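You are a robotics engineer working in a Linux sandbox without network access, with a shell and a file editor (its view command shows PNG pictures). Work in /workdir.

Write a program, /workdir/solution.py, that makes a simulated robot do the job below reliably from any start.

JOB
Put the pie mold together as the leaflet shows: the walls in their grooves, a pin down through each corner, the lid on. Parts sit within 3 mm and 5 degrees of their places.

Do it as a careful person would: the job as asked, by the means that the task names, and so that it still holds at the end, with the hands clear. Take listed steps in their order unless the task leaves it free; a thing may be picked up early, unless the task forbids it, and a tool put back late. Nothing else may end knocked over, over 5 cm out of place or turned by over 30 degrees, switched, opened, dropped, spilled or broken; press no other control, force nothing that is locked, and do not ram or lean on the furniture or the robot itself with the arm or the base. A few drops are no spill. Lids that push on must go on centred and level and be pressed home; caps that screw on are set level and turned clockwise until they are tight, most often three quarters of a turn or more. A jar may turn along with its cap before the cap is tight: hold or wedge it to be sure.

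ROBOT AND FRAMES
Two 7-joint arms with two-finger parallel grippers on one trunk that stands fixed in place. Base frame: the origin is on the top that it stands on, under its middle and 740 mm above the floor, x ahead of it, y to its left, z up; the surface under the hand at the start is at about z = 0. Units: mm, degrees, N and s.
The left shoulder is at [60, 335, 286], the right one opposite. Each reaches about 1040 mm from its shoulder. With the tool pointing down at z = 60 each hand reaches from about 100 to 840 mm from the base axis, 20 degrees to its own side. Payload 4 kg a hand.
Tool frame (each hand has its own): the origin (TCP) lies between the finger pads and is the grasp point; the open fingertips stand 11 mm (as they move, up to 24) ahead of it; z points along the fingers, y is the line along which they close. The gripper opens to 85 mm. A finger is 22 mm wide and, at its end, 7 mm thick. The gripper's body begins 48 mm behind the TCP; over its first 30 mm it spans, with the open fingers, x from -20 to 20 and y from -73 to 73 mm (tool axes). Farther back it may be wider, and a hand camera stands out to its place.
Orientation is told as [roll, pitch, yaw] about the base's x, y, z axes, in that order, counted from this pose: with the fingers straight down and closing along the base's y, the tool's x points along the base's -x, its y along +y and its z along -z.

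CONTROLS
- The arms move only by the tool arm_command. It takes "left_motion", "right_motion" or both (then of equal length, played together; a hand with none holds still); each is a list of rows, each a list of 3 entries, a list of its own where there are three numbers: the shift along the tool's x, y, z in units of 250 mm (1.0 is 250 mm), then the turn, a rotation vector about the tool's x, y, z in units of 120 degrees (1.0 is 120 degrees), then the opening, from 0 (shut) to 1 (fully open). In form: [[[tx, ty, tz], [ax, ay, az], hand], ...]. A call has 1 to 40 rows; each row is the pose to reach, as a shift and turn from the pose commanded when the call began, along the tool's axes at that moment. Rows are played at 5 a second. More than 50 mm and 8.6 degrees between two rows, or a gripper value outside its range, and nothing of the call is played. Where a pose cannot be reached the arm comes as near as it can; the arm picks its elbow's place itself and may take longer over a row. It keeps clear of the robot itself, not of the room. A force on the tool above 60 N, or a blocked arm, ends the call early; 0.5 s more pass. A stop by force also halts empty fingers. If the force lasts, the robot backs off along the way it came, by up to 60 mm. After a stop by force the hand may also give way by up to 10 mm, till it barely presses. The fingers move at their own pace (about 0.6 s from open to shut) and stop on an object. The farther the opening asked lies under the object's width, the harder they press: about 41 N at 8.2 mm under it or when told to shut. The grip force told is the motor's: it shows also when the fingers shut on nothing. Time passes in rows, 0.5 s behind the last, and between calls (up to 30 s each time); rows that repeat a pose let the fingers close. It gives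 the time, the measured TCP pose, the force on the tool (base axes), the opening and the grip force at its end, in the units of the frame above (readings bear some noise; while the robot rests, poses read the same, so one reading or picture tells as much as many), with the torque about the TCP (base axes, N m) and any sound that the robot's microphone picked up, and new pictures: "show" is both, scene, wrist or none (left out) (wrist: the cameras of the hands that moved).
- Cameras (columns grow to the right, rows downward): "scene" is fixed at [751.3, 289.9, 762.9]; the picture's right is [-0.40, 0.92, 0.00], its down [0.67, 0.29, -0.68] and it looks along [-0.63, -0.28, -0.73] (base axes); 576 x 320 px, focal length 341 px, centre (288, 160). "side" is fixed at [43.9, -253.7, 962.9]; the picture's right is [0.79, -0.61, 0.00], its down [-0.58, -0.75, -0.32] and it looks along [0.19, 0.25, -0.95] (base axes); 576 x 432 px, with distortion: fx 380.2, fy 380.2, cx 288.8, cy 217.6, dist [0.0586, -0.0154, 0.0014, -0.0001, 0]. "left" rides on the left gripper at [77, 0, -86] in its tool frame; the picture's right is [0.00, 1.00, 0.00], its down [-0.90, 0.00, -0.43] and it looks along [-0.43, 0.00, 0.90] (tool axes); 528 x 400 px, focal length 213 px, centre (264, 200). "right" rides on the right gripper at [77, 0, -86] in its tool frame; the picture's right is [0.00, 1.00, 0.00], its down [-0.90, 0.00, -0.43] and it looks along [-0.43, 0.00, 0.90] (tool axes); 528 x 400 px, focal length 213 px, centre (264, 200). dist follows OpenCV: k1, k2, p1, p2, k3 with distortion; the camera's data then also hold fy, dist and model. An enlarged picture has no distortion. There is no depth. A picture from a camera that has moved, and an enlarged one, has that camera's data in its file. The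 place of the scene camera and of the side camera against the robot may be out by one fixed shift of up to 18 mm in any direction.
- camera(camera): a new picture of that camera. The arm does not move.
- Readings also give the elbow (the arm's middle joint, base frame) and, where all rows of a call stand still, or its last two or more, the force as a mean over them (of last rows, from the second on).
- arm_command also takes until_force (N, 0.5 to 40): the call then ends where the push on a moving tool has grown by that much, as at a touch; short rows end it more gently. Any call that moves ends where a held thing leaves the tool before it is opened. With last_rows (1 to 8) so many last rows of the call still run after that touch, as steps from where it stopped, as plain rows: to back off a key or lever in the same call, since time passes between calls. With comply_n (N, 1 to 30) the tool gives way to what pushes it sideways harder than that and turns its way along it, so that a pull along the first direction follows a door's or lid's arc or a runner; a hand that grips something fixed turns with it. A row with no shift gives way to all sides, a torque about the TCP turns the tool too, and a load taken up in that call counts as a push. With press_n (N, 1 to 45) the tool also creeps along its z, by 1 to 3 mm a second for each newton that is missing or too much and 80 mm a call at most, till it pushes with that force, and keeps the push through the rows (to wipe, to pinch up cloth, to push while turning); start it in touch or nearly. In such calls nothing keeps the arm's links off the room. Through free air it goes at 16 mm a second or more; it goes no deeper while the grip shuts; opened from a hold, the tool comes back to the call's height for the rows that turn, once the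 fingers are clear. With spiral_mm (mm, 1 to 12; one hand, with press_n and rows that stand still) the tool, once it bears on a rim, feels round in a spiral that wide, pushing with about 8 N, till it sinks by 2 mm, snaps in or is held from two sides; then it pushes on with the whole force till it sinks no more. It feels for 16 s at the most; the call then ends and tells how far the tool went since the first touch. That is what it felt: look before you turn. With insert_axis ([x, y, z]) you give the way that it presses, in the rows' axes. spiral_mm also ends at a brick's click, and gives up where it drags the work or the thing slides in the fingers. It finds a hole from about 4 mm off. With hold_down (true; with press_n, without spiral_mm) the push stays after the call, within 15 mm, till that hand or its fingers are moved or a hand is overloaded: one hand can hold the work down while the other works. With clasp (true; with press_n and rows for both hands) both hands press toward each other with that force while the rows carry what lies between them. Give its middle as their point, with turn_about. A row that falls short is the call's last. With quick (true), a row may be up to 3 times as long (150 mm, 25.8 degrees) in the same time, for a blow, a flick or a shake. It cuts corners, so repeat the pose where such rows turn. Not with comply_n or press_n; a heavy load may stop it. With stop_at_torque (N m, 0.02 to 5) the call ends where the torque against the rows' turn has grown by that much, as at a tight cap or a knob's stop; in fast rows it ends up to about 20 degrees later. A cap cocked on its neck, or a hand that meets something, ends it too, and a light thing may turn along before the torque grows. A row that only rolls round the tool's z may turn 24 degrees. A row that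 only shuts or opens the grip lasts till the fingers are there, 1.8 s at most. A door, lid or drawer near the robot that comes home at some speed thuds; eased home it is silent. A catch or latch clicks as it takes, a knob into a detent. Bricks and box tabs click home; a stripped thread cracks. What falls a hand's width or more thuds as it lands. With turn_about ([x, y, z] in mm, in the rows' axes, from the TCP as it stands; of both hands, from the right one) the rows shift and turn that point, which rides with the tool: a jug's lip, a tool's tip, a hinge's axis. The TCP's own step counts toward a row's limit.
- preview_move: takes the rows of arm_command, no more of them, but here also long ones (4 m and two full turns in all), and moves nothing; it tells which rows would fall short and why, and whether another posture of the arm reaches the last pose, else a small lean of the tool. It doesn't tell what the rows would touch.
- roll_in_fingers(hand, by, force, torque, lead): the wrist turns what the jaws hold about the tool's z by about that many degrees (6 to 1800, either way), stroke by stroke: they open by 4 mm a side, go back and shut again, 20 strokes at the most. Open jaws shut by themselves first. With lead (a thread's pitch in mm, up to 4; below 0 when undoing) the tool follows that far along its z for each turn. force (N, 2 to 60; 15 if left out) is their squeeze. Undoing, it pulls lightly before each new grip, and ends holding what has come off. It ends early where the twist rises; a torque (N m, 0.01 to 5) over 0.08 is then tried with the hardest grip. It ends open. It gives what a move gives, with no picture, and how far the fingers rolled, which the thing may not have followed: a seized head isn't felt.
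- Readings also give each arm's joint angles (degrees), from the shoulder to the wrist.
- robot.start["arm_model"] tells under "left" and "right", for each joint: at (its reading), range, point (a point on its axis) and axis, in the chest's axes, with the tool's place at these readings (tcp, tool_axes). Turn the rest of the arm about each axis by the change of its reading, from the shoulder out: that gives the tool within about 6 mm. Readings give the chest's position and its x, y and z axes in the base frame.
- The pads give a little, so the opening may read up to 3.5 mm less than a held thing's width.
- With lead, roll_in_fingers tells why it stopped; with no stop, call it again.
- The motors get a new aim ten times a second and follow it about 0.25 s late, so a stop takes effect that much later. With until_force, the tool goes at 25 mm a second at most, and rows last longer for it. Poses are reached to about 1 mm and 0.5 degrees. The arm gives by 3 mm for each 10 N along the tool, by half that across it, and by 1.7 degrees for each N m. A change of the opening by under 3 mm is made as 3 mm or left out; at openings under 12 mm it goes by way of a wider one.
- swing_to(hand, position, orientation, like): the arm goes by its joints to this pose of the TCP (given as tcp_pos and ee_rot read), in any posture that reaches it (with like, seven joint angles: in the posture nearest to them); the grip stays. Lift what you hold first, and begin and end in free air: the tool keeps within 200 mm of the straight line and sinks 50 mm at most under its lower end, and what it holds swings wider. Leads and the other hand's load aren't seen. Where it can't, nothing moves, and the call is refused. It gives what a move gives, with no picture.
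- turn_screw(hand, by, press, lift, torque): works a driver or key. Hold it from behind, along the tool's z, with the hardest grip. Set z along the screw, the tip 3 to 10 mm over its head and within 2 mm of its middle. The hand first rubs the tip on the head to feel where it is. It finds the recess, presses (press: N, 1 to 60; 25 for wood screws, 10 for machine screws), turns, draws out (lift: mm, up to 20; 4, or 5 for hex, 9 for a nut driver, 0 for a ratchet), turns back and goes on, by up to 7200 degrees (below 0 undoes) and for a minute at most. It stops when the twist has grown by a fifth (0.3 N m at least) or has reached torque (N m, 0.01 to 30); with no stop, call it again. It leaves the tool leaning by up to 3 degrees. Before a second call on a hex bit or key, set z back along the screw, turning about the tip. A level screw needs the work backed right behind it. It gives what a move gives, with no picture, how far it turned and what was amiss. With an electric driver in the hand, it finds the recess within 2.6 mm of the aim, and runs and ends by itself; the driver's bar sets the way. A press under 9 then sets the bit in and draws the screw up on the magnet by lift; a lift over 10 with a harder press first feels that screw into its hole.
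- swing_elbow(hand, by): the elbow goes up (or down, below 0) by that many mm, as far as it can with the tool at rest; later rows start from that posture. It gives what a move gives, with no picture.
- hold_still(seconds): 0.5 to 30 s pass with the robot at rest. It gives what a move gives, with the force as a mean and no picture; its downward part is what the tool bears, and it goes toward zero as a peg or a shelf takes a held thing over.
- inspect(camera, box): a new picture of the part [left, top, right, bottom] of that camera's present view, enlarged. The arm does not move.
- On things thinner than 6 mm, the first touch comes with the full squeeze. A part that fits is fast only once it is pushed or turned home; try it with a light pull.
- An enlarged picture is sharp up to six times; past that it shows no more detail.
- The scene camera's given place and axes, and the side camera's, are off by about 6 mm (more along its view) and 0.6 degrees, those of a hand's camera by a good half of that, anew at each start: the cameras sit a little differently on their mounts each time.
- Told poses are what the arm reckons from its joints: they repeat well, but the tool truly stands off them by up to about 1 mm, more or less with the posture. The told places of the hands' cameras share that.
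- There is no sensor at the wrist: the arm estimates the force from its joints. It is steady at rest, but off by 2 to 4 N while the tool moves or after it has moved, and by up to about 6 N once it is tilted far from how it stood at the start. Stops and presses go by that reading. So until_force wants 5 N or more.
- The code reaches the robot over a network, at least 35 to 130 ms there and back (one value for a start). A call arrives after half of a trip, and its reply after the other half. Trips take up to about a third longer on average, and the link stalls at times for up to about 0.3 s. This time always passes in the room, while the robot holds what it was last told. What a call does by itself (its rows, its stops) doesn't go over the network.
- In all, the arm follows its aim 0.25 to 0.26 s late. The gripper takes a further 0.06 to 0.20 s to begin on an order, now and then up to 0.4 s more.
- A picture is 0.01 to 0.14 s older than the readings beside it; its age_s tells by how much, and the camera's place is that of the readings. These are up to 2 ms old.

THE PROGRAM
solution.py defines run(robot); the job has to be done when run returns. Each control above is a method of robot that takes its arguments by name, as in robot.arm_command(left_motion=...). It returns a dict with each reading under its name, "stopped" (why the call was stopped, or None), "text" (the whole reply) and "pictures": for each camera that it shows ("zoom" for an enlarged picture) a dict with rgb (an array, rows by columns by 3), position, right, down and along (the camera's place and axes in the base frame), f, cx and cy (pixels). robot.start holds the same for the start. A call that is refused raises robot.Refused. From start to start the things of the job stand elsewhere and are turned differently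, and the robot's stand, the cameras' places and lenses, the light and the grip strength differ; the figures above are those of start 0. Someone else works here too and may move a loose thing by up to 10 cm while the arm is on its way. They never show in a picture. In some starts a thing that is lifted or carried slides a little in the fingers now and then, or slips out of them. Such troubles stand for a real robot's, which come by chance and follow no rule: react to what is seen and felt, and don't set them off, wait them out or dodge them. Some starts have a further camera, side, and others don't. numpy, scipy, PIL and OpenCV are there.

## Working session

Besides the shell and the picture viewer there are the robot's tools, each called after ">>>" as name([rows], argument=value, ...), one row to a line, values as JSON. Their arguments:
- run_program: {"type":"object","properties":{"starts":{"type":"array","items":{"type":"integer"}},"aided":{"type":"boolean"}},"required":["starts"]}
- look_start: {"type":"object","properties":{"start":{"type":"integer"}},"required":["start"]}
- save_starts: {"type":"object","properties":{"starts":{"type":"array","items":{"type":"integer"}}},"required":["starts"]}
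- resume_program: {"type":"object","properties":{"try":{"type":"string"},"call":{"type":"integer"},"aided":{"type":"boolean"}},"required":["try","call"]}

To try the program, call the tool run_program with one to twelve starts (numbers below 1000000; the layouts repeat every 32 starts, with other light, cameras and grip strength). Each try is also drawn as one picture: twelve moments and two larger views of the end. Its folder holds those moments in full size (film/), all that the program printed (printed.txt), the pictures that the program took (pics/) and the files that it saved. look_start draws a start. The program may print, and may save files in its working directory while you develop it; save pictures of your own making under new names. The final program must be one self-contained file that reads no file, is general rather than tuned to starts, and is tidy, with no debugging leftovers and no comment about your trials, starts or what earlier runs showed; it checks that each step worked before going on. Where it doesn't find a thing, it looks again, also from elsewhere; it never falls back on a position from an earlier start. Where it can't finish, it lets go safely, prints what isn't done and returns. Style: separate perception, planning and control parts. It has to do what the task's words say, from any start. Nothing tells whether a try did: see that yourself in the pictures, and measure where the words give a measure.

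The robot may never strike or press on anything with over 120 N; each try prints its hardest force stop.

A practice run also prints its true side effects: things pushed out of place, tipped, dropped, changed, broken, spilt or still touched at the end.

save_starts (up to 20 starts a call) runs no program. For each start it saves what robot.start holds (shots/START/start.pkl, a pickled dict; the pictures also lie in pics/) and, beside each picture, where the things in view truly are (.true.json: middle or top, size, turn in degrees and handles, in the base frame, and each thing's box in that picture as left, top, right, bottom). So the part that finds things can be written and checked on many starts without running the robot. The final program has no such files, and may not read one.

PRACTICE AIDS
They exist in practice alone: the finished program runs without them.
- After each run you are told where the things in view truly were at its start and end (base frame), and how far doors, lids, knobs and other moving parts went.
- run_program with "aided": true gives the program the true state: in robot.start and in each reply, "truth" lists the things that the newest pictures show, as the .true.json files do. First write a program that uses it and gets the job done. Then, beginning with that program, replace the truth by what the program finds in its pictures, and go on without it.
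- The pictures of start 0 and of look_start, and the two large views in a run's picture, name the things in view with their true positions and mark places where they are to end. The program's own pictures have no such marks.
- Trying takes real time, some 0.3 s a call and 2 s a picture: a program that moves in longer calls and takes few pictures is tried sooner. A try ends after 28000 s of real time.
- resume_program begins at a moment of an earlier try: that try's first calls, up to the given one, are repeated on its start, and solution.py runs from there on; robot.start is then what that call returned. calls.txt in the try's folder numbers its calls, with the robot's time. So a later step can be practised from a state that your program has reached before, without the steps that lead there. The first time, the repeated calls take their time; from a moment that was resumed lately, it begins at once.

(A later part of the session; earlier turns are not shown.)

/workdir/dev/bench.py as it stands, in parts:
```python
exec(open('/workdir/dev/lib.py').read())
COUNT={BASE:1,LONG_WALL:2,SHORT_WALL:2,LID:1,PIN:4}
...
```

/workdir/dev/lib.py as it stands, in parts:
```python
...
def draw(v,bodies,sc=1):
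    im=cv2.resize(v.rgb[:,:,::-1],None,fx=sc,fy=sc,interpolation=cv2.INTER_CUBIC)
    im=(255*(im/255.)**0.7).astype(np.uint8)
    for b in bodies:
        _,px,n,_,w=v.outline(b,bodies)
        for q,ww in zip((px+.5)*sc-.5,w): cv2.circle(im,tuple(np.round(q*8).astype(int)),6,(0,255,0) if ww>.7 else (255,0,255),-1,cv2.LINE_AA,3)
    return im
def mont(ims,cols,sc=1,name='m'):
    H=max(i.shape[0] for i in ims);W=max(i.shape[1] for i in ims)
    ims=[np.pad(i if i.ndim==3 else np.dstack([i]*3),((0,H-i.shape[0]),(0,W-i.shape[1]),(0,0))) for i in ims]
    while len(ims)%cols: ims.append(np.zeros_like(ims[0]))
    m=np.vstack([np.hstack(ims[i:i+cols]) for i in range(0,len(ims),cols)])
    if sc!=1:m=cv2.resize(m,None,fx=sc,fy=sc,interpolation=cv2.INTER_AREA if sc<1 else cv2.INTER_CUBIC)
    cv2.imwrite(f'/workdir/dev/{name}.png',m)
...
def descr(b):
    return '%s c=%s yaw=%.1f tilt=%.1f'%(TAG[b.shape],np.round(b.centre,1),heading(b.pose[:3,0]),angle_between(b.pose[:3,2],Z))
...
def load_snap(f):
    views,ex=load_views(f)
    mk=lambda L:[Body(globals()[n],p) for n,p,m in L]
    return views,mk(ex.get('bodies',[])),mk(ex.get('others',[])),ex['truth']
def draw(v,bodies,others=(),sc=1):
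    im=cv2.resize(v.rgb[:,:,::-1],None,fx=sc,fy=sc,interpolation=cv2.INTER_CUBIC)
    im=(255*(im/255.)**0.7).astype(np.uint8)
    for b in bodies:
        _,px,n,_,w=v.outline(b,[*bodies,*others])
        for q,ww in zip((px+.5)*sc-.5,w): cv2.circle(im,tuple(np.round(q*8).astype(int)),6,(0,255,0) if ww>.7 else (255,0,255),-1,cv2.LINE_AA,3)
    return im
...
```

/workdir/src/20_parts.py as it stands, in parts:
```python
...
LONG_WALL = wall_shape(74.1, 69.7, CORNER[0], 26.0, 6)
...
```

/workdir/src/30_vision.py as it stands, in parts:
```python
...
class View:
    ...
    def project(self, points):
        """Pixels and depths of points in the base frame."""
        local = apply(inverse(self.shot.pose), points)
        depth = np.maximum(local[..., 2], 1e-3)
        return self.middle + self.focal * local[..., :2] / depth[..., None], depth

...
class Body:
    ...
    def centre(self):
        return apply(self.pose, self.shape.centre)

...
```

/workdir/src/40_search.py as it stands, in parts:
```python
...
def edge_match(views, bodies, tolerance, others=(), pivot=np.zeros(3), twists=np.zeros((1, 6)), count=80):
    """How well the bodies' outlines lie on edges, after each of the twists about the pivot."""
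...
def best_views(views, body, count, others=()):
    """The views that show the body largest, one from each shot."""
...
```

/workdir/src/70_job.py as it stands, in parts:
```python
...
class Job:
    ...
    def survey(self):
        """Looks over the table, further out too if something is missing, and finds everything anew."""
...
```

```bash
cd /workdir; cat dev/L; dev/L 130 | grep -v -E "travel|mounts" | cut -c1-210 | head -120
```

```text
#!/bin/bash
# L start [from] [to]  : compact log
d=$(ls -d /workdir/runs/*_start$1 | tail -1)
grep -vE "travel|snap|load held|stopped" $d/log.txt | awk -v a=${2:-0} -v b=${3:-99999} '$1>=a && $1<=b' | sed -E 's/ +/ /g; s/\[ /[/g; s/ \]/]/g; s/^ ?([0-9]+) [0-9]+/\1/' | cut -c1-${W:-170}
60 search mold [(np.float64(0.5078777553235102), array([268.59, 92.45, 3.48]))]
60 find ['lid 0.67 [356.2 -155.7 24.6] yaw=90.0 lean=1.6 <[-0.8 -0.7 0.6] 0 t0>']
60 find ['pin 0.83 [226.6 240.1 42.] yaw=0.0 lean=0.6 <[0.6 -0.9 0.] 0 t2>', 'pin 0.80 [276. -79.2 42.1] yaw=0.0 lean=1.2 <[0. -0.2 0.1] 0 t2>', 'pin 0.80 [211.5 -78.9 42
60 find ['long 0.50 [325.7 439.3 37.9] yaw=-61.0 lean=5.5 <[0.7 -0.7 -0.1] -0 t5>', 'long 0.46 [294.9 303.8 40.5] yaw=180.0 lean=1.1 <[-0.1 -0.2 -0.5] -0 t0>']
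60 find ['short 0.59 [80. -183.3 34.4] yaw=163.6 lean=0.7 <[-0. -0.3 1.4] -0 t0>', 'short 0.54 [251.7 -291.7 6.8] yaw=-166.4 lean=79.2 <[-0.3 -0.7 -0.2] -0 t80>']
60 fit long 0.50 [325.7 439.3 37.9] yaw=-61.0 lean=5.5 <[0.7 -0.7 -0.1] -0 t5> left 1.6
68 refresh long 0.64 [325.3 439.5 38.4] yaw=-60.8 lean=5.7 <[0.3 -0.5 0.4] 0 t5>
68 MOVED pick long [6.84 -12.22 0. 0. 0. 8.]
73 hover long 0.46 [329.3 430.4 37.6] yaw=-59.3 lean=2.8 <[4.3 -9.6 -0.4] 2 t5>
73 final long 0.25 [331. 429.7 38.4] yaw=-56.1 lean=1.5 <[6. -10.3 0.4] 5 t5>
78 feel False [-0.1 -0.4 -0.7] [0.2 0.5 1.1]
80 grip left 2.9 [0.1 0.2 1.4]
86 load long 0.44 [296.8 85.5 127.4] yaw=-105.3 lean=0.2 <[-3.2 -11.5 -5.6] -0 t5> [0.8 -0. 5.1 -0.2 0.1 0.1]
86 mold 0.52 base 0.00 [268.1 93.3 0.2] yaw=74.7 lean=0.1 <[-0.9 -0.7 -3.8] -0 t0>
86 rel [-0.24 10.77 94.31 0.08 0.06 0.]
91 feel False [-0.4 -0.1 -0.2] [-0.4 -0.3 -0.4]
94 load long 0.40 [296. 85.4 53.6] yaw=-105.1 lean=0.7 <[-2. -10.6 -5.4] -0 t5> [1.1 0.2 4.9 -0.6 0.2 0.]
94 mold 0.58 base 0.00 [268.6 93.5 2.8] yaw=74.8 lean=0.2 <[-0.4 -0.5 -1.2] -0 t0>
94 rel [-0.76 11.65 17.85 -0.68 -0.04 0.03]
100 feel True [0.8 -0.3 11.5] [-0.7 -0.5 1.6]
100 rim: pitch -0.2 rise 5.5
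108 load long 0.38 [307.1 83.2 41.9] yaw=-105.2 lean=0.6 <[-2.9 -10.8 -1.1] -0 t1> [1.1 0.2 -0.5 -0.5 0. 0.1]
108 mold 0.58 base 0.00 [268.3 93.5 3.] yaw=75.0 lean=0.1 <[-0.7 -0.5 -1.] 0 t0>
108 rel [0.09 0.84 6.11 0.58 0.06 -0.2]
114 feel True [-0.1 -0.6 4.8] [0.1 -0.9 0.6]
115 wiggle [0.4 -0.2 1.3] [-0.1 -0.1 3.7]
117 feel True [0.6 -0.2 4.6] [-0.3 -0.2 1.]
118 wiggle [-0.4 0.2 1.1] [0.4 0. 3.2]
120 feel True [0.2 0. 4.6] [-0.7 0. 3.1]
120 left 1.1
132 sits long 0.43 [307.9 87.6 36.5] yaw=-104.6 lean=1.6 <[-2.1 -6.4 -2.5] 0 t2> [1.1 -0.1 1.3] 3.4
141 refresh long 0.66 [309.8 94.3 38.7] yaw=-104.7 lean=1.8 <[-0.2 0.3 -0.3] 0 t2>
141 sits long 0.66 [309.8 94.3 38.7] yaw=-104.7 lean=1.8 <[-0.2 0.3 -0.3] 0 t2> [3. 6.5 3.5] 6.3
141 fit long 0.66 [309.8 94.3 38.7] yaw=-104.7 lean=1.8 <[-0.2 0.3 -0.3] 0 t2> left 1.2
149 refresh long 0.65 [309.7 94.3 38.6] yaw=-104.8 lean=1.8 <[-0.3 0.3 -0.4] 0 t2>
154 hover long 0.56 [310.1 94.7 39.4] yaw=-104.9 lean=1.9 <[0.1 0.7 0.4] 0 t2>
154 final long 0.65 [309.9 94.3 38.7] yaw=-104.8 lean=1.7 <[-0.1 0.3 -0.3] 0 t2>
157 feel False [-0.1 -0.2 0.3] [1.2 0.8 -1.1]
159 grip left 2.9 [1.1 0.5 -0.8]
217 search mold [(np.float64(0.5281838633078964), array([266.09, 93.51, 3.75]))]
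217 find ['lid 0.65 [355.8 -155.6 24.2] yaw=90.0 lean=1.6 <[-1.2 -0.6 0.2] -0 t0>']
217 find ['pin 0.81 [226.4 240.3 42.1] yaw=-0.1 lean=0.5 <[0.4 -0.7 0.1] 0 t2>', 'pin 0.79 [210.5 -79.2 42.1] yaw=-0.1 lean=1.7 <[-0.5 -0.2 0.1] 0 t2>', 'pin 0.79 [291.1 
217 find ['long 0.55 [274.5 108.7 13.3] yaw=-107.1 lean=90.0 <[-0.5 -1.3 -2.7] -0 t94>', 'long 0.45 [294.4 303.7 41.] yaw=179.9 lean=1.2 <[-0.6 -0.3 0.] -0 t0>']
217 find ['short 0.58 [79.7 -183.6 34.5] yaw=163.5 lean=0.8 <[-0.3 -0.6 1.5] -0 t0>', 'short 0.51 [251.2 -291.8 6.7] yaw=-166.3 lean=75.8 <[-0.8 -0.8 -0.3] -0 t80>']
225 refresh long 0.70 [274.6 110.4 16.1] yaw=-107.2 lean=93.4 <[-0.4 0.4 0.1] -0 t94>
225 fit long 0.45 [294.4 303.7 41.] yaw=179.9 lean=1.2 <[-0.6 -0.3 0.] -0 t0> left 3.2
235 refresh long 0.58 [295.1 304.1 40.6] yaw=-180.0 lean=0.1 <[0.1 0.1 -0.4] 0 t0>
239 hover long 0.63 [295.3 303.8 40.3] yaw=-179.9 lean=0.3 <[0.3 -0.2 -0.7] 0 t0>
239 final long 0.61 [295.1 303.9 40.5] yaw=-180.0 lean=0.2 <[0.1 -0.1 -0.5] 0 t0>
242 feel False [0.2 -0.3 0.] [-0.4 0.6 -1.3]
244 grip left 2.9 [-1.6 0.1 -0.5]
245 set down at [394. 70. 0.] 89.99999999999999
249 load long 0.43 [390.6 70.6 140.6] yaw=90.3 lean=0.1 <[-0.4 -0.4 -0.4] 0 t0> [-0.4 -0.1 -0.2 -0.1 0.1 0.]
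251 feel False [0.4 0.1 -0.7] [-0.9 0.4 -0.9]
253 feel True [0.5 -0.1 5.] [-1.9 0.2 0.2]
256 fit long 0.00 [390.4 69.9 32.9] yaw=89.7 lean=0.2 <[-0.6 -0.1 -0.1] -0 t0> left 1.6
266 refresh long 0.64 [390.8 70.1 32.7] yaw=89.9 lean=0.3 <[-0.2 0.1 -0.3] -0 t0>
270 hover long 0.58 [390.5 69.7 33.3] yaw=89.8 lean=0.3 <[-0.5 -0.3 0.3] -0 t0>
270 final long 0.63 [390.6 70.1 32.7] yaw=89.9 lean=0.2 <[-0.4 0.1 -0.3] -0 t0>
273 feel False [-0.3 0.6 -0.5] [-1.3 -1.2 -0.2]
275 grip left 2.9 [-1. -1.1 -0.1]
276 set down at [386. 70. 0.] -90.00000000000003
281 load long 0.42 [390.1 69.8 141.] yaw=-89.8 lean=0.2 <[0.1 -0.2 -0.] 0 t0> [0.7 0.1 -0.3 0. -0.1 0.]
283 feel False [0.1 0.5 -0.4] [-0.7 -0.1 0.7]
285 feel True [0.5 0.1 4.5] [0.8 -1.3 1.]
288 fit long 0.00 [390.7 70.2 32.4] yaw=-90.1 lean=0.3 <[-0.3 0.2 -0.6] -0 t0> left 1.4
297 refresh long 0.58 [390.8 69.8 33.1] yaw=-90.0 lean=0.0 <[-0.2 -0.2 0.1] 0 t0>
301 hover long 0.55 [390.1 69.7 33.9] yaw=-90.0 lean=0.4 <[-0.9 -0.3 0.9] 0 t0>
301 final long 0.59 [390.6 69.8 33.] yaw=-90.0 lean=0.3 <[-0.4 -0.2 -0.] 0 t0>
307 feel False [-0.5 -0.1 0.1] [-0.1 -1.8 -0.3]
309 grip left 2.9 [-0.2 -1.5 -0.5]
310 set down at [386. 70. 0.] -90.00000000000003
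314 load long 0.38 [390.2 70.1 140.7] yaw=-89.9 lean=0.2 <[0.2 0.1 -0.3] 0 t0> [0.3 0.1 0.1 -0.1 0.1 -0.1]
316 feel False [0.1 0. -0.1] [-1.8 -0.8 -0.9]
318 feel True [-0.1 0.4 5.2] [0.2 0.1 1.5]
321 fit long 0.00 [389.9 70.5 33.] yaw=-89.9 lean=0.2 <[-0.1 0.5 0.] 0 t0> left 1.4
331 refresh long 0.63 [390.4 69.9 32.9] yaw=-90.0 lean=0.2 <[0.4 -0.1 -0.1] -0 t0>
335 hover long 0.59 [390.1 70. 33.5] yaw=-89.9 lean=0.3 <[0.1 0. 0.5] 0 t0>
335 final long 0.63 [390.2 70. 32.8] yaw=-90.0 lean=0.3 <[0.2 0. -0.2] -0 t0>
338 feel False [-0.7 0.6 -0.1] [-0.5 -0.4 0.1]
340 grip left 2.9 [-0.3 -0.5 0.1]
341 set down at [386. 70. 0.] -90.00000000000003
398 search mold [(np.float64(0.5614282761669417), array([266.13, 93.04, 3.5]))]
398 find ['lid 0.67 [356.1 -155.5 24.2] yaw=90.0 lean=1.5 <[-0.9 -0.5 0.2] 0 t0>']
398 find ['pin 0.83 [225.9 239.4 42.1] yaw=0.0 lean=1.4 <[-0.1 -1.6 0.1] 0 t2>', 'pin 0.77 [290.6 240.3 42.] yaw=-0.1 lean=1.3 <[-0.4 -0.7 -0.] 0 t2>', 'pin 0.76 [275.7 -
398 find ['long 0.56 [274.4 109.5 15.6] yaw=-107.2 lean=92.9 <[-0.6 -0.5 -0.4] -0 t94>', 'long 0.48 [415. 68.8 9.6] yaw=-91.6 lean=88.0 <[-1. -0.2 -0.4] 0 t87>']
398 find ['short 0.53 [80.1 -183.3 34.5] yaw=163.5 lean=0.5 <[0.1 -0.3 1.5] -0 t0>', 'short 0.52 [251.6 -291.8 6.] yaw=-166.3 lean=79.3 <[-0.4 -0.8 -1.] -0 t80>']
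398 MOVED examine long [4.14 13.38 0. 0. 0. -20.]
406 refresh long 0.29 [279. 111.8 12.8] yaw=67.0 lean=77.6 <[4. 1.8 -3.2] 174 t94>
414 refresh long 0.35 [275.2 113. 17.] yaw=70.1 lean=76.4 <[0.2 3. 1.] 177 t94>
428 search mold [(np.float64(0.5227788697034277), array([266.26, 93.1 , 3.02]))]
428 find ['lid 0.65 [356.2 -154.9 23.3] yaw=90.1 lean=0.3 <[-0.8 0.1 -0.7] 0 t0>']
428 find ['pin 0.87 [226. 239.6 42.] yaw=-0.1 lean=1.2 <[-0. -1.4 0.] 0 t2>', 'pin 0.82 [290.7 240.5 41.9] yaw=-0.0 lean=1.0 <[-0.3 -0.5 -0.1] 0 t2>', 'pin 0.80 [275.8 -7
428 find ['long 0.55 [275. 109.4 5.4] yaw=72.6 lean=87.7 <[0. -0.6 -10.6] 180 t94>', 'long 0.48 [418.8 68.8 5.2] yaw=88.5 lean=94.1 <[2.8 -0.2 -4.8] -179 t87>']
428 find ['short 0.53 [80.2 -183.3 34.5] yaw=163.5 lean=0.5 <[0.2 -0.3 1.5] -1 t0>', 'short 0.52 [251.6 -291.8 6.] yaw=-166.3 lean=79.3 <[-0.4 -0.8 -1.] -0 t80>']
436 refresh long 0.68 [275.3 108.8 15.6] yaw=-107.3 lean=93.8 <[0.3 -1.2 -0.4] -0 t94>
436 SETBACK no long wall is in reach 
490 search mold [(np.float64(0.5744701651685813), array([266.57, 92.58, 3.69]))]
490 find ['lid 0.64 [356.5 -155.7 24.1] yaw=90.0 lean=1.3 <[-0.5 -0.7 0.1] 0 t0>']
490 find ['pin 0.86 [211.5 -79.4 42.1] yaw=0.2 lean=1.6 <[0.5 -0.4 0.1] 0 t2>', 'pin 0.83 [226.1 239.5 42.] yaw=0.0 lean=1.6 <[0.1 -1.5 0.] 0 t2>', 'pin 0.80 [276.8 -79.7
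490 find ['long 0.46 [275.1 110. 14.8] yaw=-107.2 lean=92.5 <[0.1 0. -1.2] -0 t94>', 'long 0.39 [415.7 68.4 9.7] yaw=-91.9 lean=87.0 <[-0.3 -0.6 -0.3] 0 t87>']
490 find ['short 0.56 [80.5 -183.3 34.9] yaw=163.6 lean=0.9 <[0.5 -0.3 1.9] -0 t0>', 'short 0.51 [251.7 -292.1 6.1] yaw=-166.4 lean=76.7 <[-0.3 -1.1 -0.9] -0 t80>']
499 refresh long 0.68 [274.6 109.9 15.6] yaw=-107.2 lean=93.3 <[-0.4 -0.1 -0.4] -0 t94>
499 fit long 0.68 [274.6 109.9 15.6] yaw=-107.2 lean=93.3 <[-0.4 -0.1 -0.4] -0 t94> left 27.4
507 refresh long 0.70 [274.6 110.2 16.] yaw=-107.2 lean=93.4 <[-0.4 0.2 -0.] -0 t94>
511 hover long 0.59 [274.5 109.8 16.] yaw=-107.0 lean=95.0 <[-0.5 -0.2 0.] -0 t94>
511 final long 0.67 [274.7 110.1 16.] yaw=-107.1 lean=93.4 <[-0.3 0.1 0.] -0 t94>
514 feel False [-0.4 0.1 2.2] [-1.5 2.3 4.6]
516 grip left 66.1 [0.2 -1.1 1.8]
522 load long 0.44 [340.1 -20. 216.7] yaw=-0.4 lean=45.0 <[0.1 1. 0.7] -0 t45> [0. 0.3 1.7 -0.1 -0.3 -0.2]
528 taker sees long 0.54 [340.3 -21.4 216.] yaw=-0.2 lean=45.5 <[0.3 -0.4 0.] -0 t45> [0.1 -1.1 -0.5 0.5 0.2 0.2]
533 feel False [0.2 0.1 -0.1] [-2.1 0.9 2.]
535 grip right 2.9 [-2.4 0.7 2.3]
544 load long 0.55 [239.7 99.4 131.5] yaw=74.9 lean=0.2 <[0.7 -0.6 -0.5] -0 t0> [-1. 0.2 0.1 0. 0.1 -0.]
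544 mold 0.50 base 0.00 [268.6 93.2 1.2] yaw=74.7 lean=0.1 <[1.6 -0.8 -2.8] -0 t0>
544 rel [-1.67 -11.11 97.45 -0.18 -0.14 0.22]
549 feel False [0.4 -0.5 -0.4] [-2.8 1.5 2.8]
552 load long 0.55 [241.7 100. 54.1] yaw=74.4 lean=0.5 <[0.7 -1. 0.1] -1 t0> [-1.2 0.3 -0.2 -0.2 0.4 -0.]
552 mold 0.57 base 0.00 [268.5 92.8 1.5] yaw=74.9 lean=0.2 <[1.5 -1.2 -2.5] -0 t0>
552 rel [0.14 -12.99 19.67 -0.57 -0.24 -0.47]
```

View /workdir/runs/028_start130/film.png

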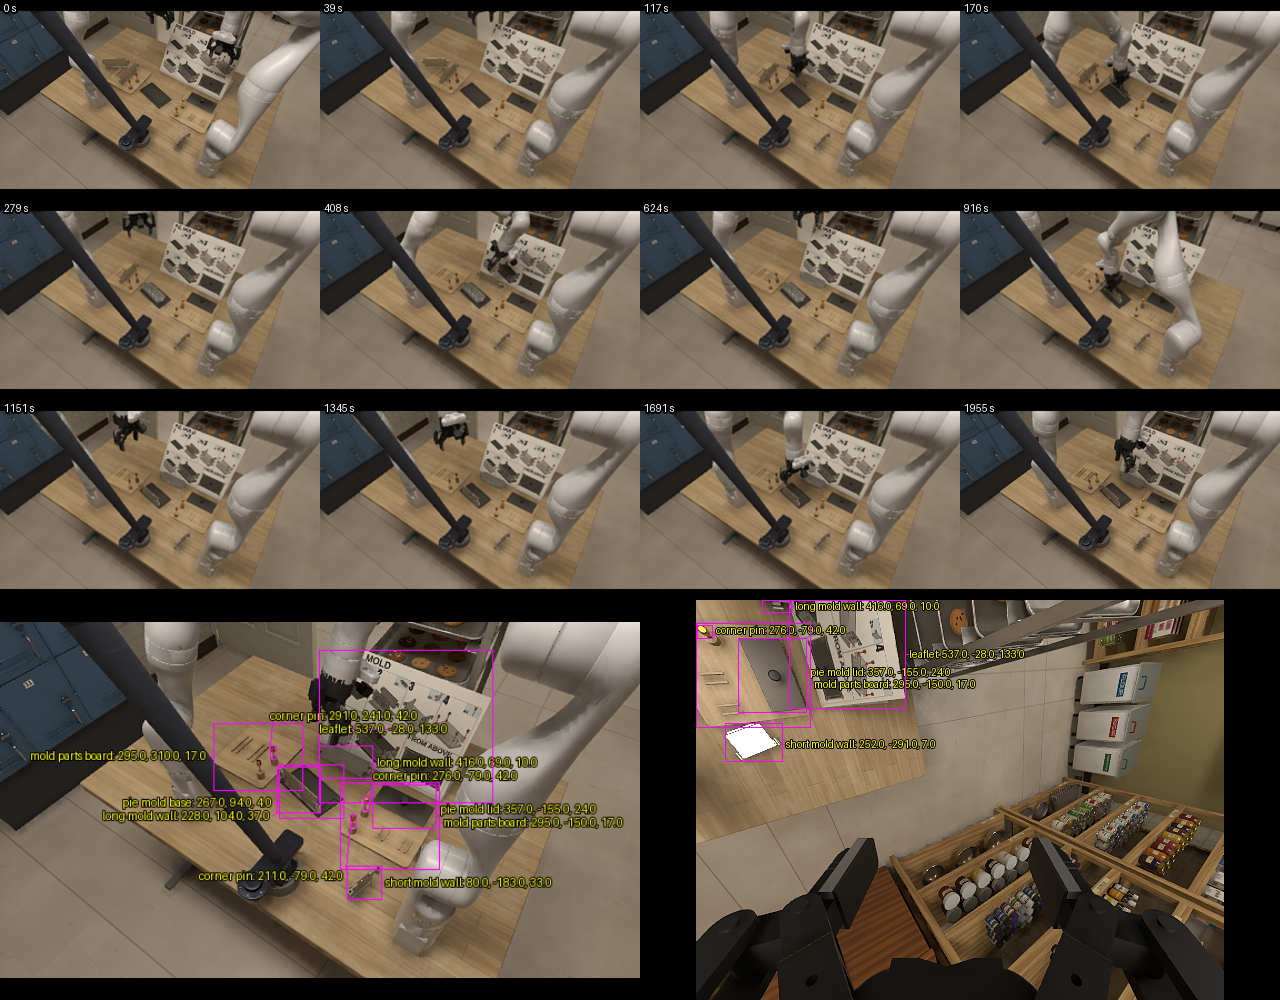

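```bash
cd /workdir; dev/L 130 590 | grep -v -E "find \['(lid|pin|short)|search mold|mounts" | cut -c1-200 | head -60; for f in runs/02[1-8]_*/log.txt runs/01[5-9]_*/log.txt runs/020*/log.txt; do awk -v f=$f '/final/{last=$0} /DROP/{d=1} /stopped.*left the tool/{ if(!d){split(last,a," +"); s=$0; sub(/.*measured one/,"",s); l=last; sub(/.*final /,"",l); sub(/ yaw.*/,"",l); print substr(f,6,12), l, "->", s} d=0}' $f; done | sed -E 's/ +/ /g' | cut -c1-120
```

```text
638 find ['long 0.43 [416. 68.2 20.1] yaw=-91.6 lean=69.2 <[0. -0.8 10.1] 0 t87>']
647 sits long 0.64 [227.3 103.7 36.5] yaw=74.9 lean=0.3 <[-0.7 -0.3 -0.5] -0 t0> [-0.3 -0.2 -0.2] 0.2
647 SETBACK no long wall is in reach 
701 find ['long 0.35 [408.1 67.6 35.4] yaw=-90.6 lean=27.6 <[18.1 -2.4 2.4] -1 t0>']
710 sits long 0.66 [226.9 103.5 36.3] yaw=74.9 lean=0.3 <[-1.1 -0.5 -0.7] -0 t0> [-0.3 -0.2 -0.] 0.0
710 fit long 0.35 [408.1 67.6 35.4] yaw=-90.6 lean=27.6 <[18.1 -2.4 2.4] -1 t0> left 15.3
718 refresh long 0.40 [404.8 69.2 38.8] yaw=-91.5 lean=28.1 <[14.8 -0.8 5.8] -1 t0>
722 hover long 0.28 [402.8 69.6 39.3] yaw=-91.5 lean=24.0 <[12.8 -0.4 6.3] -1 t0>
722 SETBACK a long wall has moved 
776 find ['long 0.36 [407.4 69.8 34.6] yaw=-91.7 lean=21.7 <[17.4 -0.2 1.6] -2 t0>']
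785 sits long 0.62 [227.2 103.9 36.5] yaw=74.9 lean=0.3 <[-0.8 -0.1 -0.5] -0 t0> [-0.3 -0.2 0.1] 0.1
785 fit long 0.36 [407.4 69.8 34.6] yaw=-91.7 lean=21.7 <[17.4 -0.2 1.6] -2 t0> left 5.2
795 refresh long 0.23 [404. 68.2 36.1] yaw=-91.2 lean=25.9 <[14. -1.8 3.1] -1 t0>
803 refresh long 0.25 [404.3 69.8 35.8] yaw=-91.4 lean=25.3 <[14.3 -0.2 2.8] -1 t0>
803 SETBACK a long wall is not where it seemed 
857 find ['long 0.31 [393. 63.1 47.1] yaw=-90.9 lean=4.0 <[3. -6.9 -11.9] -1 t0>']
866 sits long 0.63 [227.2 103.6 36.4] yaw=74.9 lean=0.3 <[-0.8 -0.4 -0.6] -0 t0> [-0.3 -0.2 -0.1] 0.1
880 find ['long 0.36 [43.4 -172.5 36.3] yaw=164.0 lean=8.7 <[-184.6 -276.5 -0.7] 89 t0>']
890 sits long 0.68 [227.4 103.1 35.8] yaw=74.8 lean=0.4 <[-0.6 -0.9 -1.2] -0 t0> [-0.4 0. -0.3] 0.3
890 fit long 0.36 [43.4 -172.5 36.3] yaw=164.0 lean=8.7 <[-184.6 -276.5 -0.7] 89 t0> left 4.5
901 refresh long 0.23 [47.5 -171.8 33.7] yaw=161.7 lean=12.1 <[-180.5 -275.8 -3.3] 87 t0>
909 refresh long 0.25 [46.7 -173.6 30.5] yaw=163.4 lean=11.3 <[-181.3 -277.6 -6.5] 88 t0>
909 SETBACK a long wall is not where it seemed 
963 find ['long 0.37 [274.2 95.5 16.5] yaw=-104.9 lean=81.2 <[-0.8 -14.5 0.5] 2 t94>']
972 sits long 0.65 [227.2 104. 36.3] yaw=75.0 lean=0.6 <[-0.8 0. -0.7] -0 t0> [-0.4 -0.2 0.1] 0.3
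981 refresh long 0.47 [271.2 99.8 9.1] yaw=-105.5 lean=83.9 <[-3.8 -10.2 -6.9] 1 t94>
981 SETBACK no long wall is in reach 
1035 find ['long 0.30 [415.1 68.8 9.5] yaw=-91.6 lean=87.5 <[-0.9 -0.2 -0.5] 0 t87>']
1044 sits long 0.63 [227.2 103.7 36.5] yaw=74.9 lean=0.3 <[-0.8 -0.3 -0.5] -0 t0> [-0.3 -0.2 -0.1] 0.1
1058 find ['long 0.32 [401. 69.4 41.8] yaw=-91.4 lean=18.7 <[11. -0.6 8.8] -1 t0>']
1067 sits long 0.65 [227.5 102.7 35.9] yaw=74.8 lean=0.3 <[-0.5 -1.3 -1.1] -0 t0> [-0.1 -0.1 -0.1] 0.3
1067 SETBACK no long wall is in reach 
1121 find ['long 0.46 [418.3 69.4 5.9] yaw=88.5 lean=93.5 <[2.3 0.4 -4.1] -179 t87>']
1130 sits long 0.66 [227. 103.5 36.7] yaw=74.8 lean=0.6 <[-1. -0.5 -0.3] -0 t0> [-0.5 -0.1 0.1] 0.4
1130 SETBACK no long wall is in reach 
1184 find ['long 0.38 [415.7 68.8 10.5] yaw=-91.9 lean=88.3 <[-0.3 -0.2 0.5] 0 t87>']
1193 sits long 0.66 [227. 103.9 36.6] yaw=74.9 lean=0.7 <[-1. -0.1 -0.4] -0 t0> [-0.5 -0.1 0.2] 0.5
1193 SETBACK no long wall is in reach 
021_start3/l short 0.72 [ 171.3 -280.2 32.9] -> [ 207.6 -100.8 169. ] [-0.7 0.6 0.5]
021_start3/l short 0.72 [ 171.3 -280.2 32.9] -> 
021_start3/l short 0.72 [ 171.3 -280.2 32.9] -> 
021_start3/l short 0.68 [ 194.8 -145.5 41. ] -> [ 198.7 -143.9 109.8] [ 1. -0.1 0.8]
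021_start3/l short 0.68 [ 194.8 -145.5 41. ] -> 
021_start3/l short 0.68 [ 194.8 -145.5 41. ] -> 
021_start5/l short 0.69 [ 270.9 -237.4 32.7] -> [ 270.8 -233.3 93.2] [ 0.6 0.2 -0.8]
021_start5/l short 0.69 [ 270.9 -237.4 32.7] -> 
021_start5/l lid 0.76 [ 307. -104.8 23.1] -> [267.3 -16.8 145.6] [-0.5 -0.6 3.4]
021_start5/l lid 0.76 [ 307. -104.8 23.1] -> 
021_start5/l lid 0.76 [ 307. -104.8 23.1] -> 
023_start24/ long 0.62 [357.3 372.6 32.5] -> [322.1 281. 170. ] [-0.3 0.5 -0.3]
023_start24/ long 0.62 [357.3 372.6 32.5] -> 
023_start24/ long 0.62 [357.3 372.6 32.5] -> 
023_start31/ long 0.67 [389. 451.3 32.6] -> [339.1 307.7 170.2] [-0.3 2. -0.8]
023_start31/ long 0.67 [389. 451.3 32.6] -> 
023_start31/ long 0.67 [389. 451.3 32.6] -> 
023_start31/ short 0.70 [ 201. -251.8 11.1] -> [ 222.7 -208. 132. ] [-1.9 0.5 0. ]
023_start31/ short 0.70 [ 201. -251.8 11.1] -> 
023_start31/ short 0.70 [ 201. -251.8 11.1] -> 
024_start50/ long 0.67 [801.9 -33.2 43. ] -> [489.4 33.2 165.6] [ 1.3 1.9 -2.3]
024_start50/ long 0.67 [801.9 -33.2 43. ] -> 
024_start50/ long 0.67 [801.9 -33.2 43. ] -> 
024_start50/ long 0.65 [509.6 23.3 39.9] -> [489.1 34.5 161.9] [ 0.9 0.9 -1. ]
024_start50/ long 0.65 [509.6 23.3 39.9] -> 
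025_start55/ short 0.75 [ 241.9 -189. 41.2] -> [344.7 71.4 190.4] [-1.3 0. -0.8]
025_start55/ short 0.75 [ 241.9 -189. 41.2] -> 
025_start55/ short 0.75 [ 241.9 -189. 41.2] -> 
025_start56/ short 0.65 [ 142.9 -245.8 7.1] -> [ 153.2 -237.1 37.6] [-3.2 3.4 9.1]
025_start56/ short 0.63 [ 159.4 -272.1 7.2] -> [ 167.2 -247.6 136.6] [-1.3 0.4 -0.2]
025_start56/ short 0.63 [ 159.4 -272.1 7.2] -> 
025_start56/ short 0.63 [ 159.4 -272.1 7.2] -> 
025_start58/ long 0.64 [245.6 354. 41. ] -> [220.7 358.5 101.8] [ 1.1 -0.1 -0.5]
025_start58/ long 0.64 [245.6 354. 41. ] -> 
025_start58/ pin 0.79 [174.6 302.6 42. ] -> [177.3 302.8 118.5] [ 2. 0.3 -1. ]
025_start58/ pin 0.79 [174.6 302.6 42. ] -> 
025_start58/ pin 0.80 [174.5 302.4 41.9] -> [176.3 302.1 118.2] [0.7 0.1 1. ]
025_start58/ pin 0.80 [174.5 302.4 41.9] -> 
025_start58/ lid 0.76 [ 307.3 -105. 23.8] -> [ 307.5 -104.3 78.1] [ 1.9 -1.3 -0.2]
025_start58/ lid 0.76 [ 307.3 -105. 23.8] -> 
025_start58/ lid 0.76 [ 307. -104.6 23.9] -> [280.8 -44.3 145.9] [1.1 1.4 1.5]
025_start58/ lid 0.76 [ 307. -104.6 23.9] -> 
025_start58/ lid 0.76 [ 307. -104.6 23.9] -> 
026_start68/ short 0.71 [370.2 30.2 32.7] -> [374.7 30.4 142.5] [-1.8 -3.2 0.5]
026_start70/ short 0.64 [271.7 188.6 15.3] -> [ 129.5 -131.2 37.3] [-0.4 -0.7 0.3]
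026_start74/ long 0.69 [295.5 1.5 14.6] -> [307. -17.8 214.7] [ 0.2 -1.5 -2.2]
026_start74/ long 0.69 [295.5 1.5 14.6] -> 
026_start74/ long 0.69 [295.5 1.5 14.6] -> 
026_start74/ long 0.56 [305.6 79.9 12. ] -> [334.3 100.5 136.4] [ 1.1 1.6 -0.8]
026_start74/ long 0.56 [305.6 79.9 12. ] -> 
026_start74/ long 0.56 [305.6 79.9 12. ] -> 
026_start74/ short 0.73 [ 256.1 -292.3 32.8] -> [ 255.6 -287.9 109.2] [ 0.3 0.8 -1. ]
026_start74/ short 0.73 [ 256.1 -292.3 32.8] -> 
026_start74/ short 0.73 [ 256.1 -292.3 32.8] -> 
026_start74/ short 0.70 [ 203. -169.8 40.6] -> [ 203.6 -173.3 115.9] [-0.3 -1.4 1.4]
026_start74/ short 0.70 [ 203. -169.8 40.6] -> 
026_start74/ short 0.70 [ 203. -169.8 40.6] -> 
026_start76/ long 0.62 [295.6 280.9 20.5] -> [337.9 283.8 67.3] [0. 1.4 0.1]
026_start76/ long 0.62 [295.6 280.9 20.5] -> 
026_start79/ long 0.65 [245.6 353.9 40.5] -> [189.9 127.2 165.3] [-2.4 -0.3 -0.5]
028_start128 pin 0.89 [290.6 240.9 41.9] -> [295.3 245.5 116.9] [ 0.4 -0.8 1.5]
028_start128 pin 0.89 [290.6 240.9 41.9] -> 
028_start130 long 0.65 [309.9 94.3 38.7] -> [291. 91.4 167.2] [ 1.2 -0.7 0.9]
028_start130 long 0.65 [309.9 94.3 38.7] -> 
028_start130 long 0.65 [309.9 94.3 38.7] -> 
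028_start130 long 0.63 [390.2 70. 32.8] -> [386.4 70.5 169.5] [-2.4 -0.3 0. ]
028_start130 long 0.63 [390.2 70. 32.8] -> 
028_start130 long 0.63 [390.2 70. 32.8] -> 
028_start134 long 0.70 [ 229.6 -290.4 31.9] -> 
028_start134 long 0.65 [410.1 50.4 32.9] -> [405.7 50. 170.1] [ 2.3 -0.6 -0.1]
028_start134 long 0.65 [410.1 50.4 32.9] -> 
028_start134 long 0.65 [410.1 50.4 32.9] -> 
028_start134 long 0.70 [ 230.2 -290.1 31.7] -> [ 230. -285.4 117.3] [ 1.7 -1.5 -0.7]
028_start134 long 0.70 [ 230.2 -290.1 31.7] -> 
028_start134 long 0.70 [ 230.2 -290.1 31.7] -> 
015_start0/l lid 0.80 [ 356.1 -155.1 24.6] -> [ 356.3 -155. 78.6] [-1.6 0.4 -2.2]
015_start0/l lid 0.80 [ 356.1 -155.1 24.6] -> 
015_start10/ long 0.61 [294.4 305. 41.6] -> [269.4 310.2 119.4] [ 0.2 -0.5 -0.8]
015_start10/ long 0.61 [294.4 305. 41.6] -> 
015_start10/ long 0.61 [294.4 305. 41.6] -> 
016_start10/ short 0.71 [ 202.9 -170.2 40.7] -> [ 205.2 -100.4 169.8] [ 0.1 -1. -2.6]
016_start10/ short 0.71 [ 202.9 -170.2 40.7] -> 
016_start10/ short 0.71 [ 202.9 -170.2 40.7] -> 
016_start6/l long 0.66 [340.2 442.9 32.2] -> [331.4 371.9 169.2] [ 1.6 1.6 -0.2]
016_start6/l long 0.66 [340.2 442.9 32.2] -> 
016_start6/l long 0.66 [340.2 442.9 32.2] -> 
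```

```bash
cd /workdir; ls runs/028_start130/*survey.pkl; cat > /tmp/a.py <<'E'
exec(open('/workdir/dev/lib.py').read())
log=lambda *a:None
fs=sorted(glob.glob('/workdir/runs/028_start130/*survey.pkl'))
views,B,_,T=load_snap(fs[-1])
w=[b for b in B if b.shape is LONG_WALL and b.centre[0]>400][0];print(descr(w))
ims=[]
for v in best_views(views,w,6,[b for b in B if b is not w]):
    px,d=v.project(w.centre[None]);x,y=px[0].round().astype(int);r=int(130*v.focal/d[0])
    for im in (draw(v,[],[],2),draw(v,[w],B,2)):
        a=np.pad(im,((2*r,2*r),(2*r,2*r),(0,0)))[2*y:2*y+4*r,2*x:2*x+4*r];ims.append(cv2.resize(a,(330,330),interpolation=cv2.INTER_AREA))
    print(edge_match([v],[w],1.2,B)[0])
mont(ims,4)
E
python /tmp/a.py
```

```text
runs/028_start130/001_survey.pkl
runs/028_start130/012_survey.pkl
runs/028_start130/024_survey.pkl
runs/028_start130/026_survey.pkl
runs/028_start130/035_survey.pkl
runs/028_start130/037_survey.pkl
runs/028_start130/041_survey.pkl
runs/028_start130/046_survey.pkl
runs/028_start130/051_survey.pkl
runs/028_start130/054_survey.pkl
runs/028_start130/056_survey.pkl
runs/028_start130/058_survey.pkl
long c=[415.7  68.8  10.5] yaw=-91.9 tilt=88.3
0.4153971191318038
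0.32932893607487584
0.40390100140757945
0.37747140037700416
0.2882166439736579
0.3737387900838273
```

View /workdir/dev/m.png

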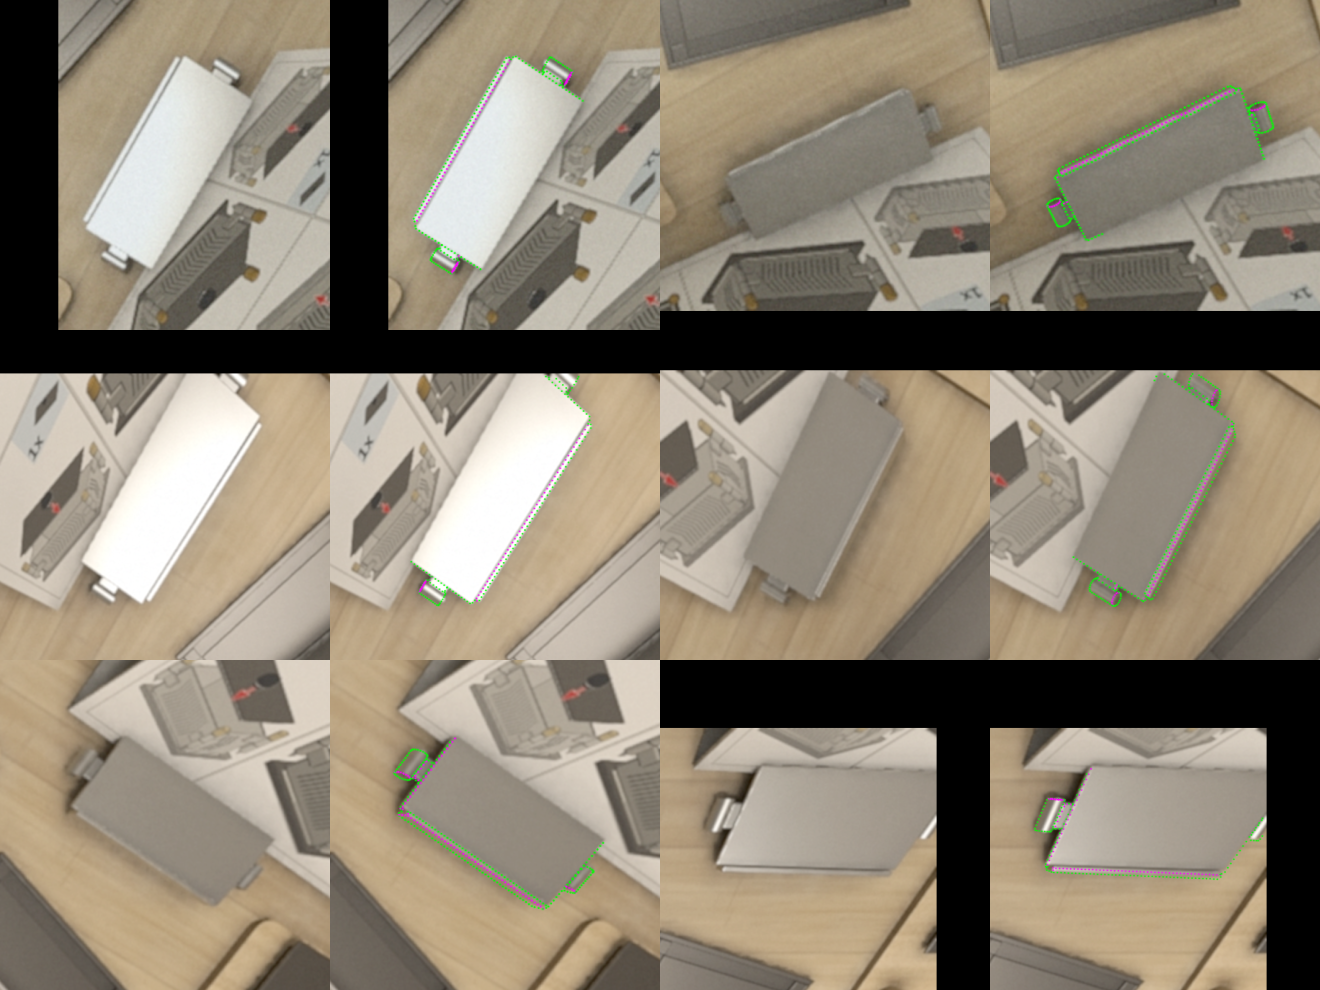

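```bash
cd /workdir; dev/L 133 | grep -E "^[0-9]+ (fit|set down|SETBACK|DROP|MOVED|grip)" | cut -c1-130 | awk '{print}' | sed -n '14,75p'
```

```text
495 grip left 13.7 [0.3 -1.8 1.6]
533 fit pin 0.74 [225.6 -28.5 42.] yaw=-0.1 lean=0.9 <[-0.4 0.5 0.] 0 t2> left 5.0
551 grip left 13.7 [2. 1.6 3.2]
556 DROP pin [-35.79 -8.36]
557 SETBACK let fall 
629 fit long 0.64 [164.8 128.2 37.7] yaw=78.6 lean=0.7 <[-0.2 0.2 0.7] 1 t0> right 2.3
653 grip right 2.7 [0.3 -0.1 0.8]
654 set down at [314. 150. 0.] 89.99999999999999
666 fit long 0.64 [244.6 112.9 37.4] yaw=-101.4 lean=0.7 <[-0.4 -0.1 0.4] -0 t0> right 2.0
666 MOVED examine long [-4.36 -21.56 0. 0. 0. 0.]
686 grip right 2.7 [-1.2 -0.8 2.3]
687 set down at [366. 110. 0.] -90.00000000000003
695 SETBACK something lies on the spot that seemed bare 
773 MOVED examine pin [-59.18 -9.91 0. 0. 0. 0.]
798 set down at [230. -226. 0.] 180.0
811 fit long 0.60 [310.2 149.3 33.1] yaw=90.1 lean=0.3 <[0.2 0.3 0.1] 0 t0> right 2.0
833 grip right 2.7 [-0.2 0.2 1.1]
834 set down at [366. 110. 0.] -90.00000000000003
846 fit long 0.00 [370.4 109.9 33.] yaw=-90.0 lean=0.2 <[0.4 -1.1 0.] 0 t0> right 2.2
864 grip right 2.7 [-2.1 -0.2 0.9]
865 set down at [366. 110. 0.] -90.00000000000003
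876 fit long 0.00 [370.2 110.7 33.4] yaw=-90.2 lean=0.1 <[0.2 0.7 0.4] -0 t0> right 2.1
895 grip right 2.7 [-0.6 -0.1 0.7]
896 set down at [366. 110. 0.] -90.00000000000003
906 fit long 0.00 [370.3 110.8 29.5] yaw=-89.7 lean=0.1 <[0.3 -0.2 -3.5] 0 t0> right 2.3
927 grip right 2.7 [-0.1 -0.8 1.6]
928 set down at [366. 110. 0.] -90.00000000000003
942 fit long 0.00 [369.8 109.8 33.4] yaw=-90.0 lean=0.3 <[-0.2 -0.2 0.4] -0 t0> right 2.1
964 grip right 2.7 [-1.8 -0.2 2.]
965 set down at [366. 110. 0.] -90.00000000000003
976 fit long 0.00 [370.2 110.2 33.4] yaw=-89.8 lean=0.1 <[0.2 0.2 0.4] 0 t0> right 2.1
995 grip right 2.7 [-0.6 -0.2 1.1]
996 set down at [366. 110. 0.] -90.00000000000003
1008 fit long 0.00 [370.6 110.3 32.6] yaw=-90.0 lean=0.0 <[-0.4 0.3 -0.4] 0 t0> right 2.2
1030 grip right 2.7 [-1.6 0. 0.7]
1031 set down at [366. 110. 0.] -90.00000000000003
1042 fit long 0.00 [370.2 109.8 33.5] yaw=-90.0 lean=0.1 <[0.2 -0.2 0.5] -0 t0> right 2.1
1064 grip right 2.7 [-1. 0.1 0.6]
1065 set down at [366. 110. 0.] -90.00000000000003
1076 fit long 0.00 [370.1 110.1 33.2] yaw=-89.8 lean=0.2 <[0.1 0.1 0.2] 0 t0> right 2.1
1097 grip right 2.7 [-0.7 -0.5 1.7]
1098 set down at [366. 110. 0.] -90.00000000000003
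1109 fit long 0.00 [370.1 110.1 33.2] yaw=-89.9 lean=0.1 <[0.1 0.1 0.2] 0 t0> right 2.1
1128 grip right 2.7 [-0.5 0.4 0.7]
1129 set down at [366. 110. 0.] -90.00000000000003
1143 fit long 0.00 [369.7 110.5 33.6] yaw=-90.1 lean=0.2 <[-0.3 0.5 0.6] -0 t0> right 2.1
1165 grip right 2.7 [-1.2 -1.5 0.7]
1166 set down at [366. 110. 0.] -90.00000000000003
1177 fit long 0.00 [370.1 109.9 33.1] yaw=-90.1 lean=0.2 <[0.1 -0.1 0.1] -0 t0> right 2.2
1196 grip right 2.7 [0. 0.3 0.9]
1197 set down at [366. 110. 0.] -90.00000000000003
1208 fit long 0.00 [370.1 109.5 33.1] yaw=-89.9 lean=0.2 <[0.1 -0.5 0.1] 0 t0> right 2.1
1227 grip right 2.7 [-1.9 -0.2 -0.3]
1228 set down at [366. 110. 0.] -90.00000000000003
1239 fit long 0.00 [370.4 110.7 33.] yaw=-90.0 lean=0.1 <[0.4 0.7 -0.] -0 t0> right 2.2
1260 grip right 2.7 [-0.9 -0.1 2.4]
1261 set down at [366. 110. 0.] -90.00000000000003
1272 fit long 0.00 [370.1 110. 33.4] yaw=-90.0 lean=0.2 <[0.1 0. 0.4] -0 t0> right 2.1
1294 grip right 2.7 [-1.6 0.1 2.]
1295 set down at [366. 110. 0.] -90.00000000000003
1306 fit long 0.00 [370.4 110.2 33.6] yaw=-90.3 lean=0.2 <[-0.6 0.2 0.6] -0 t0> right 2.1
1328 grip right 2.7 [-1.1 -0.1 1.8]
```

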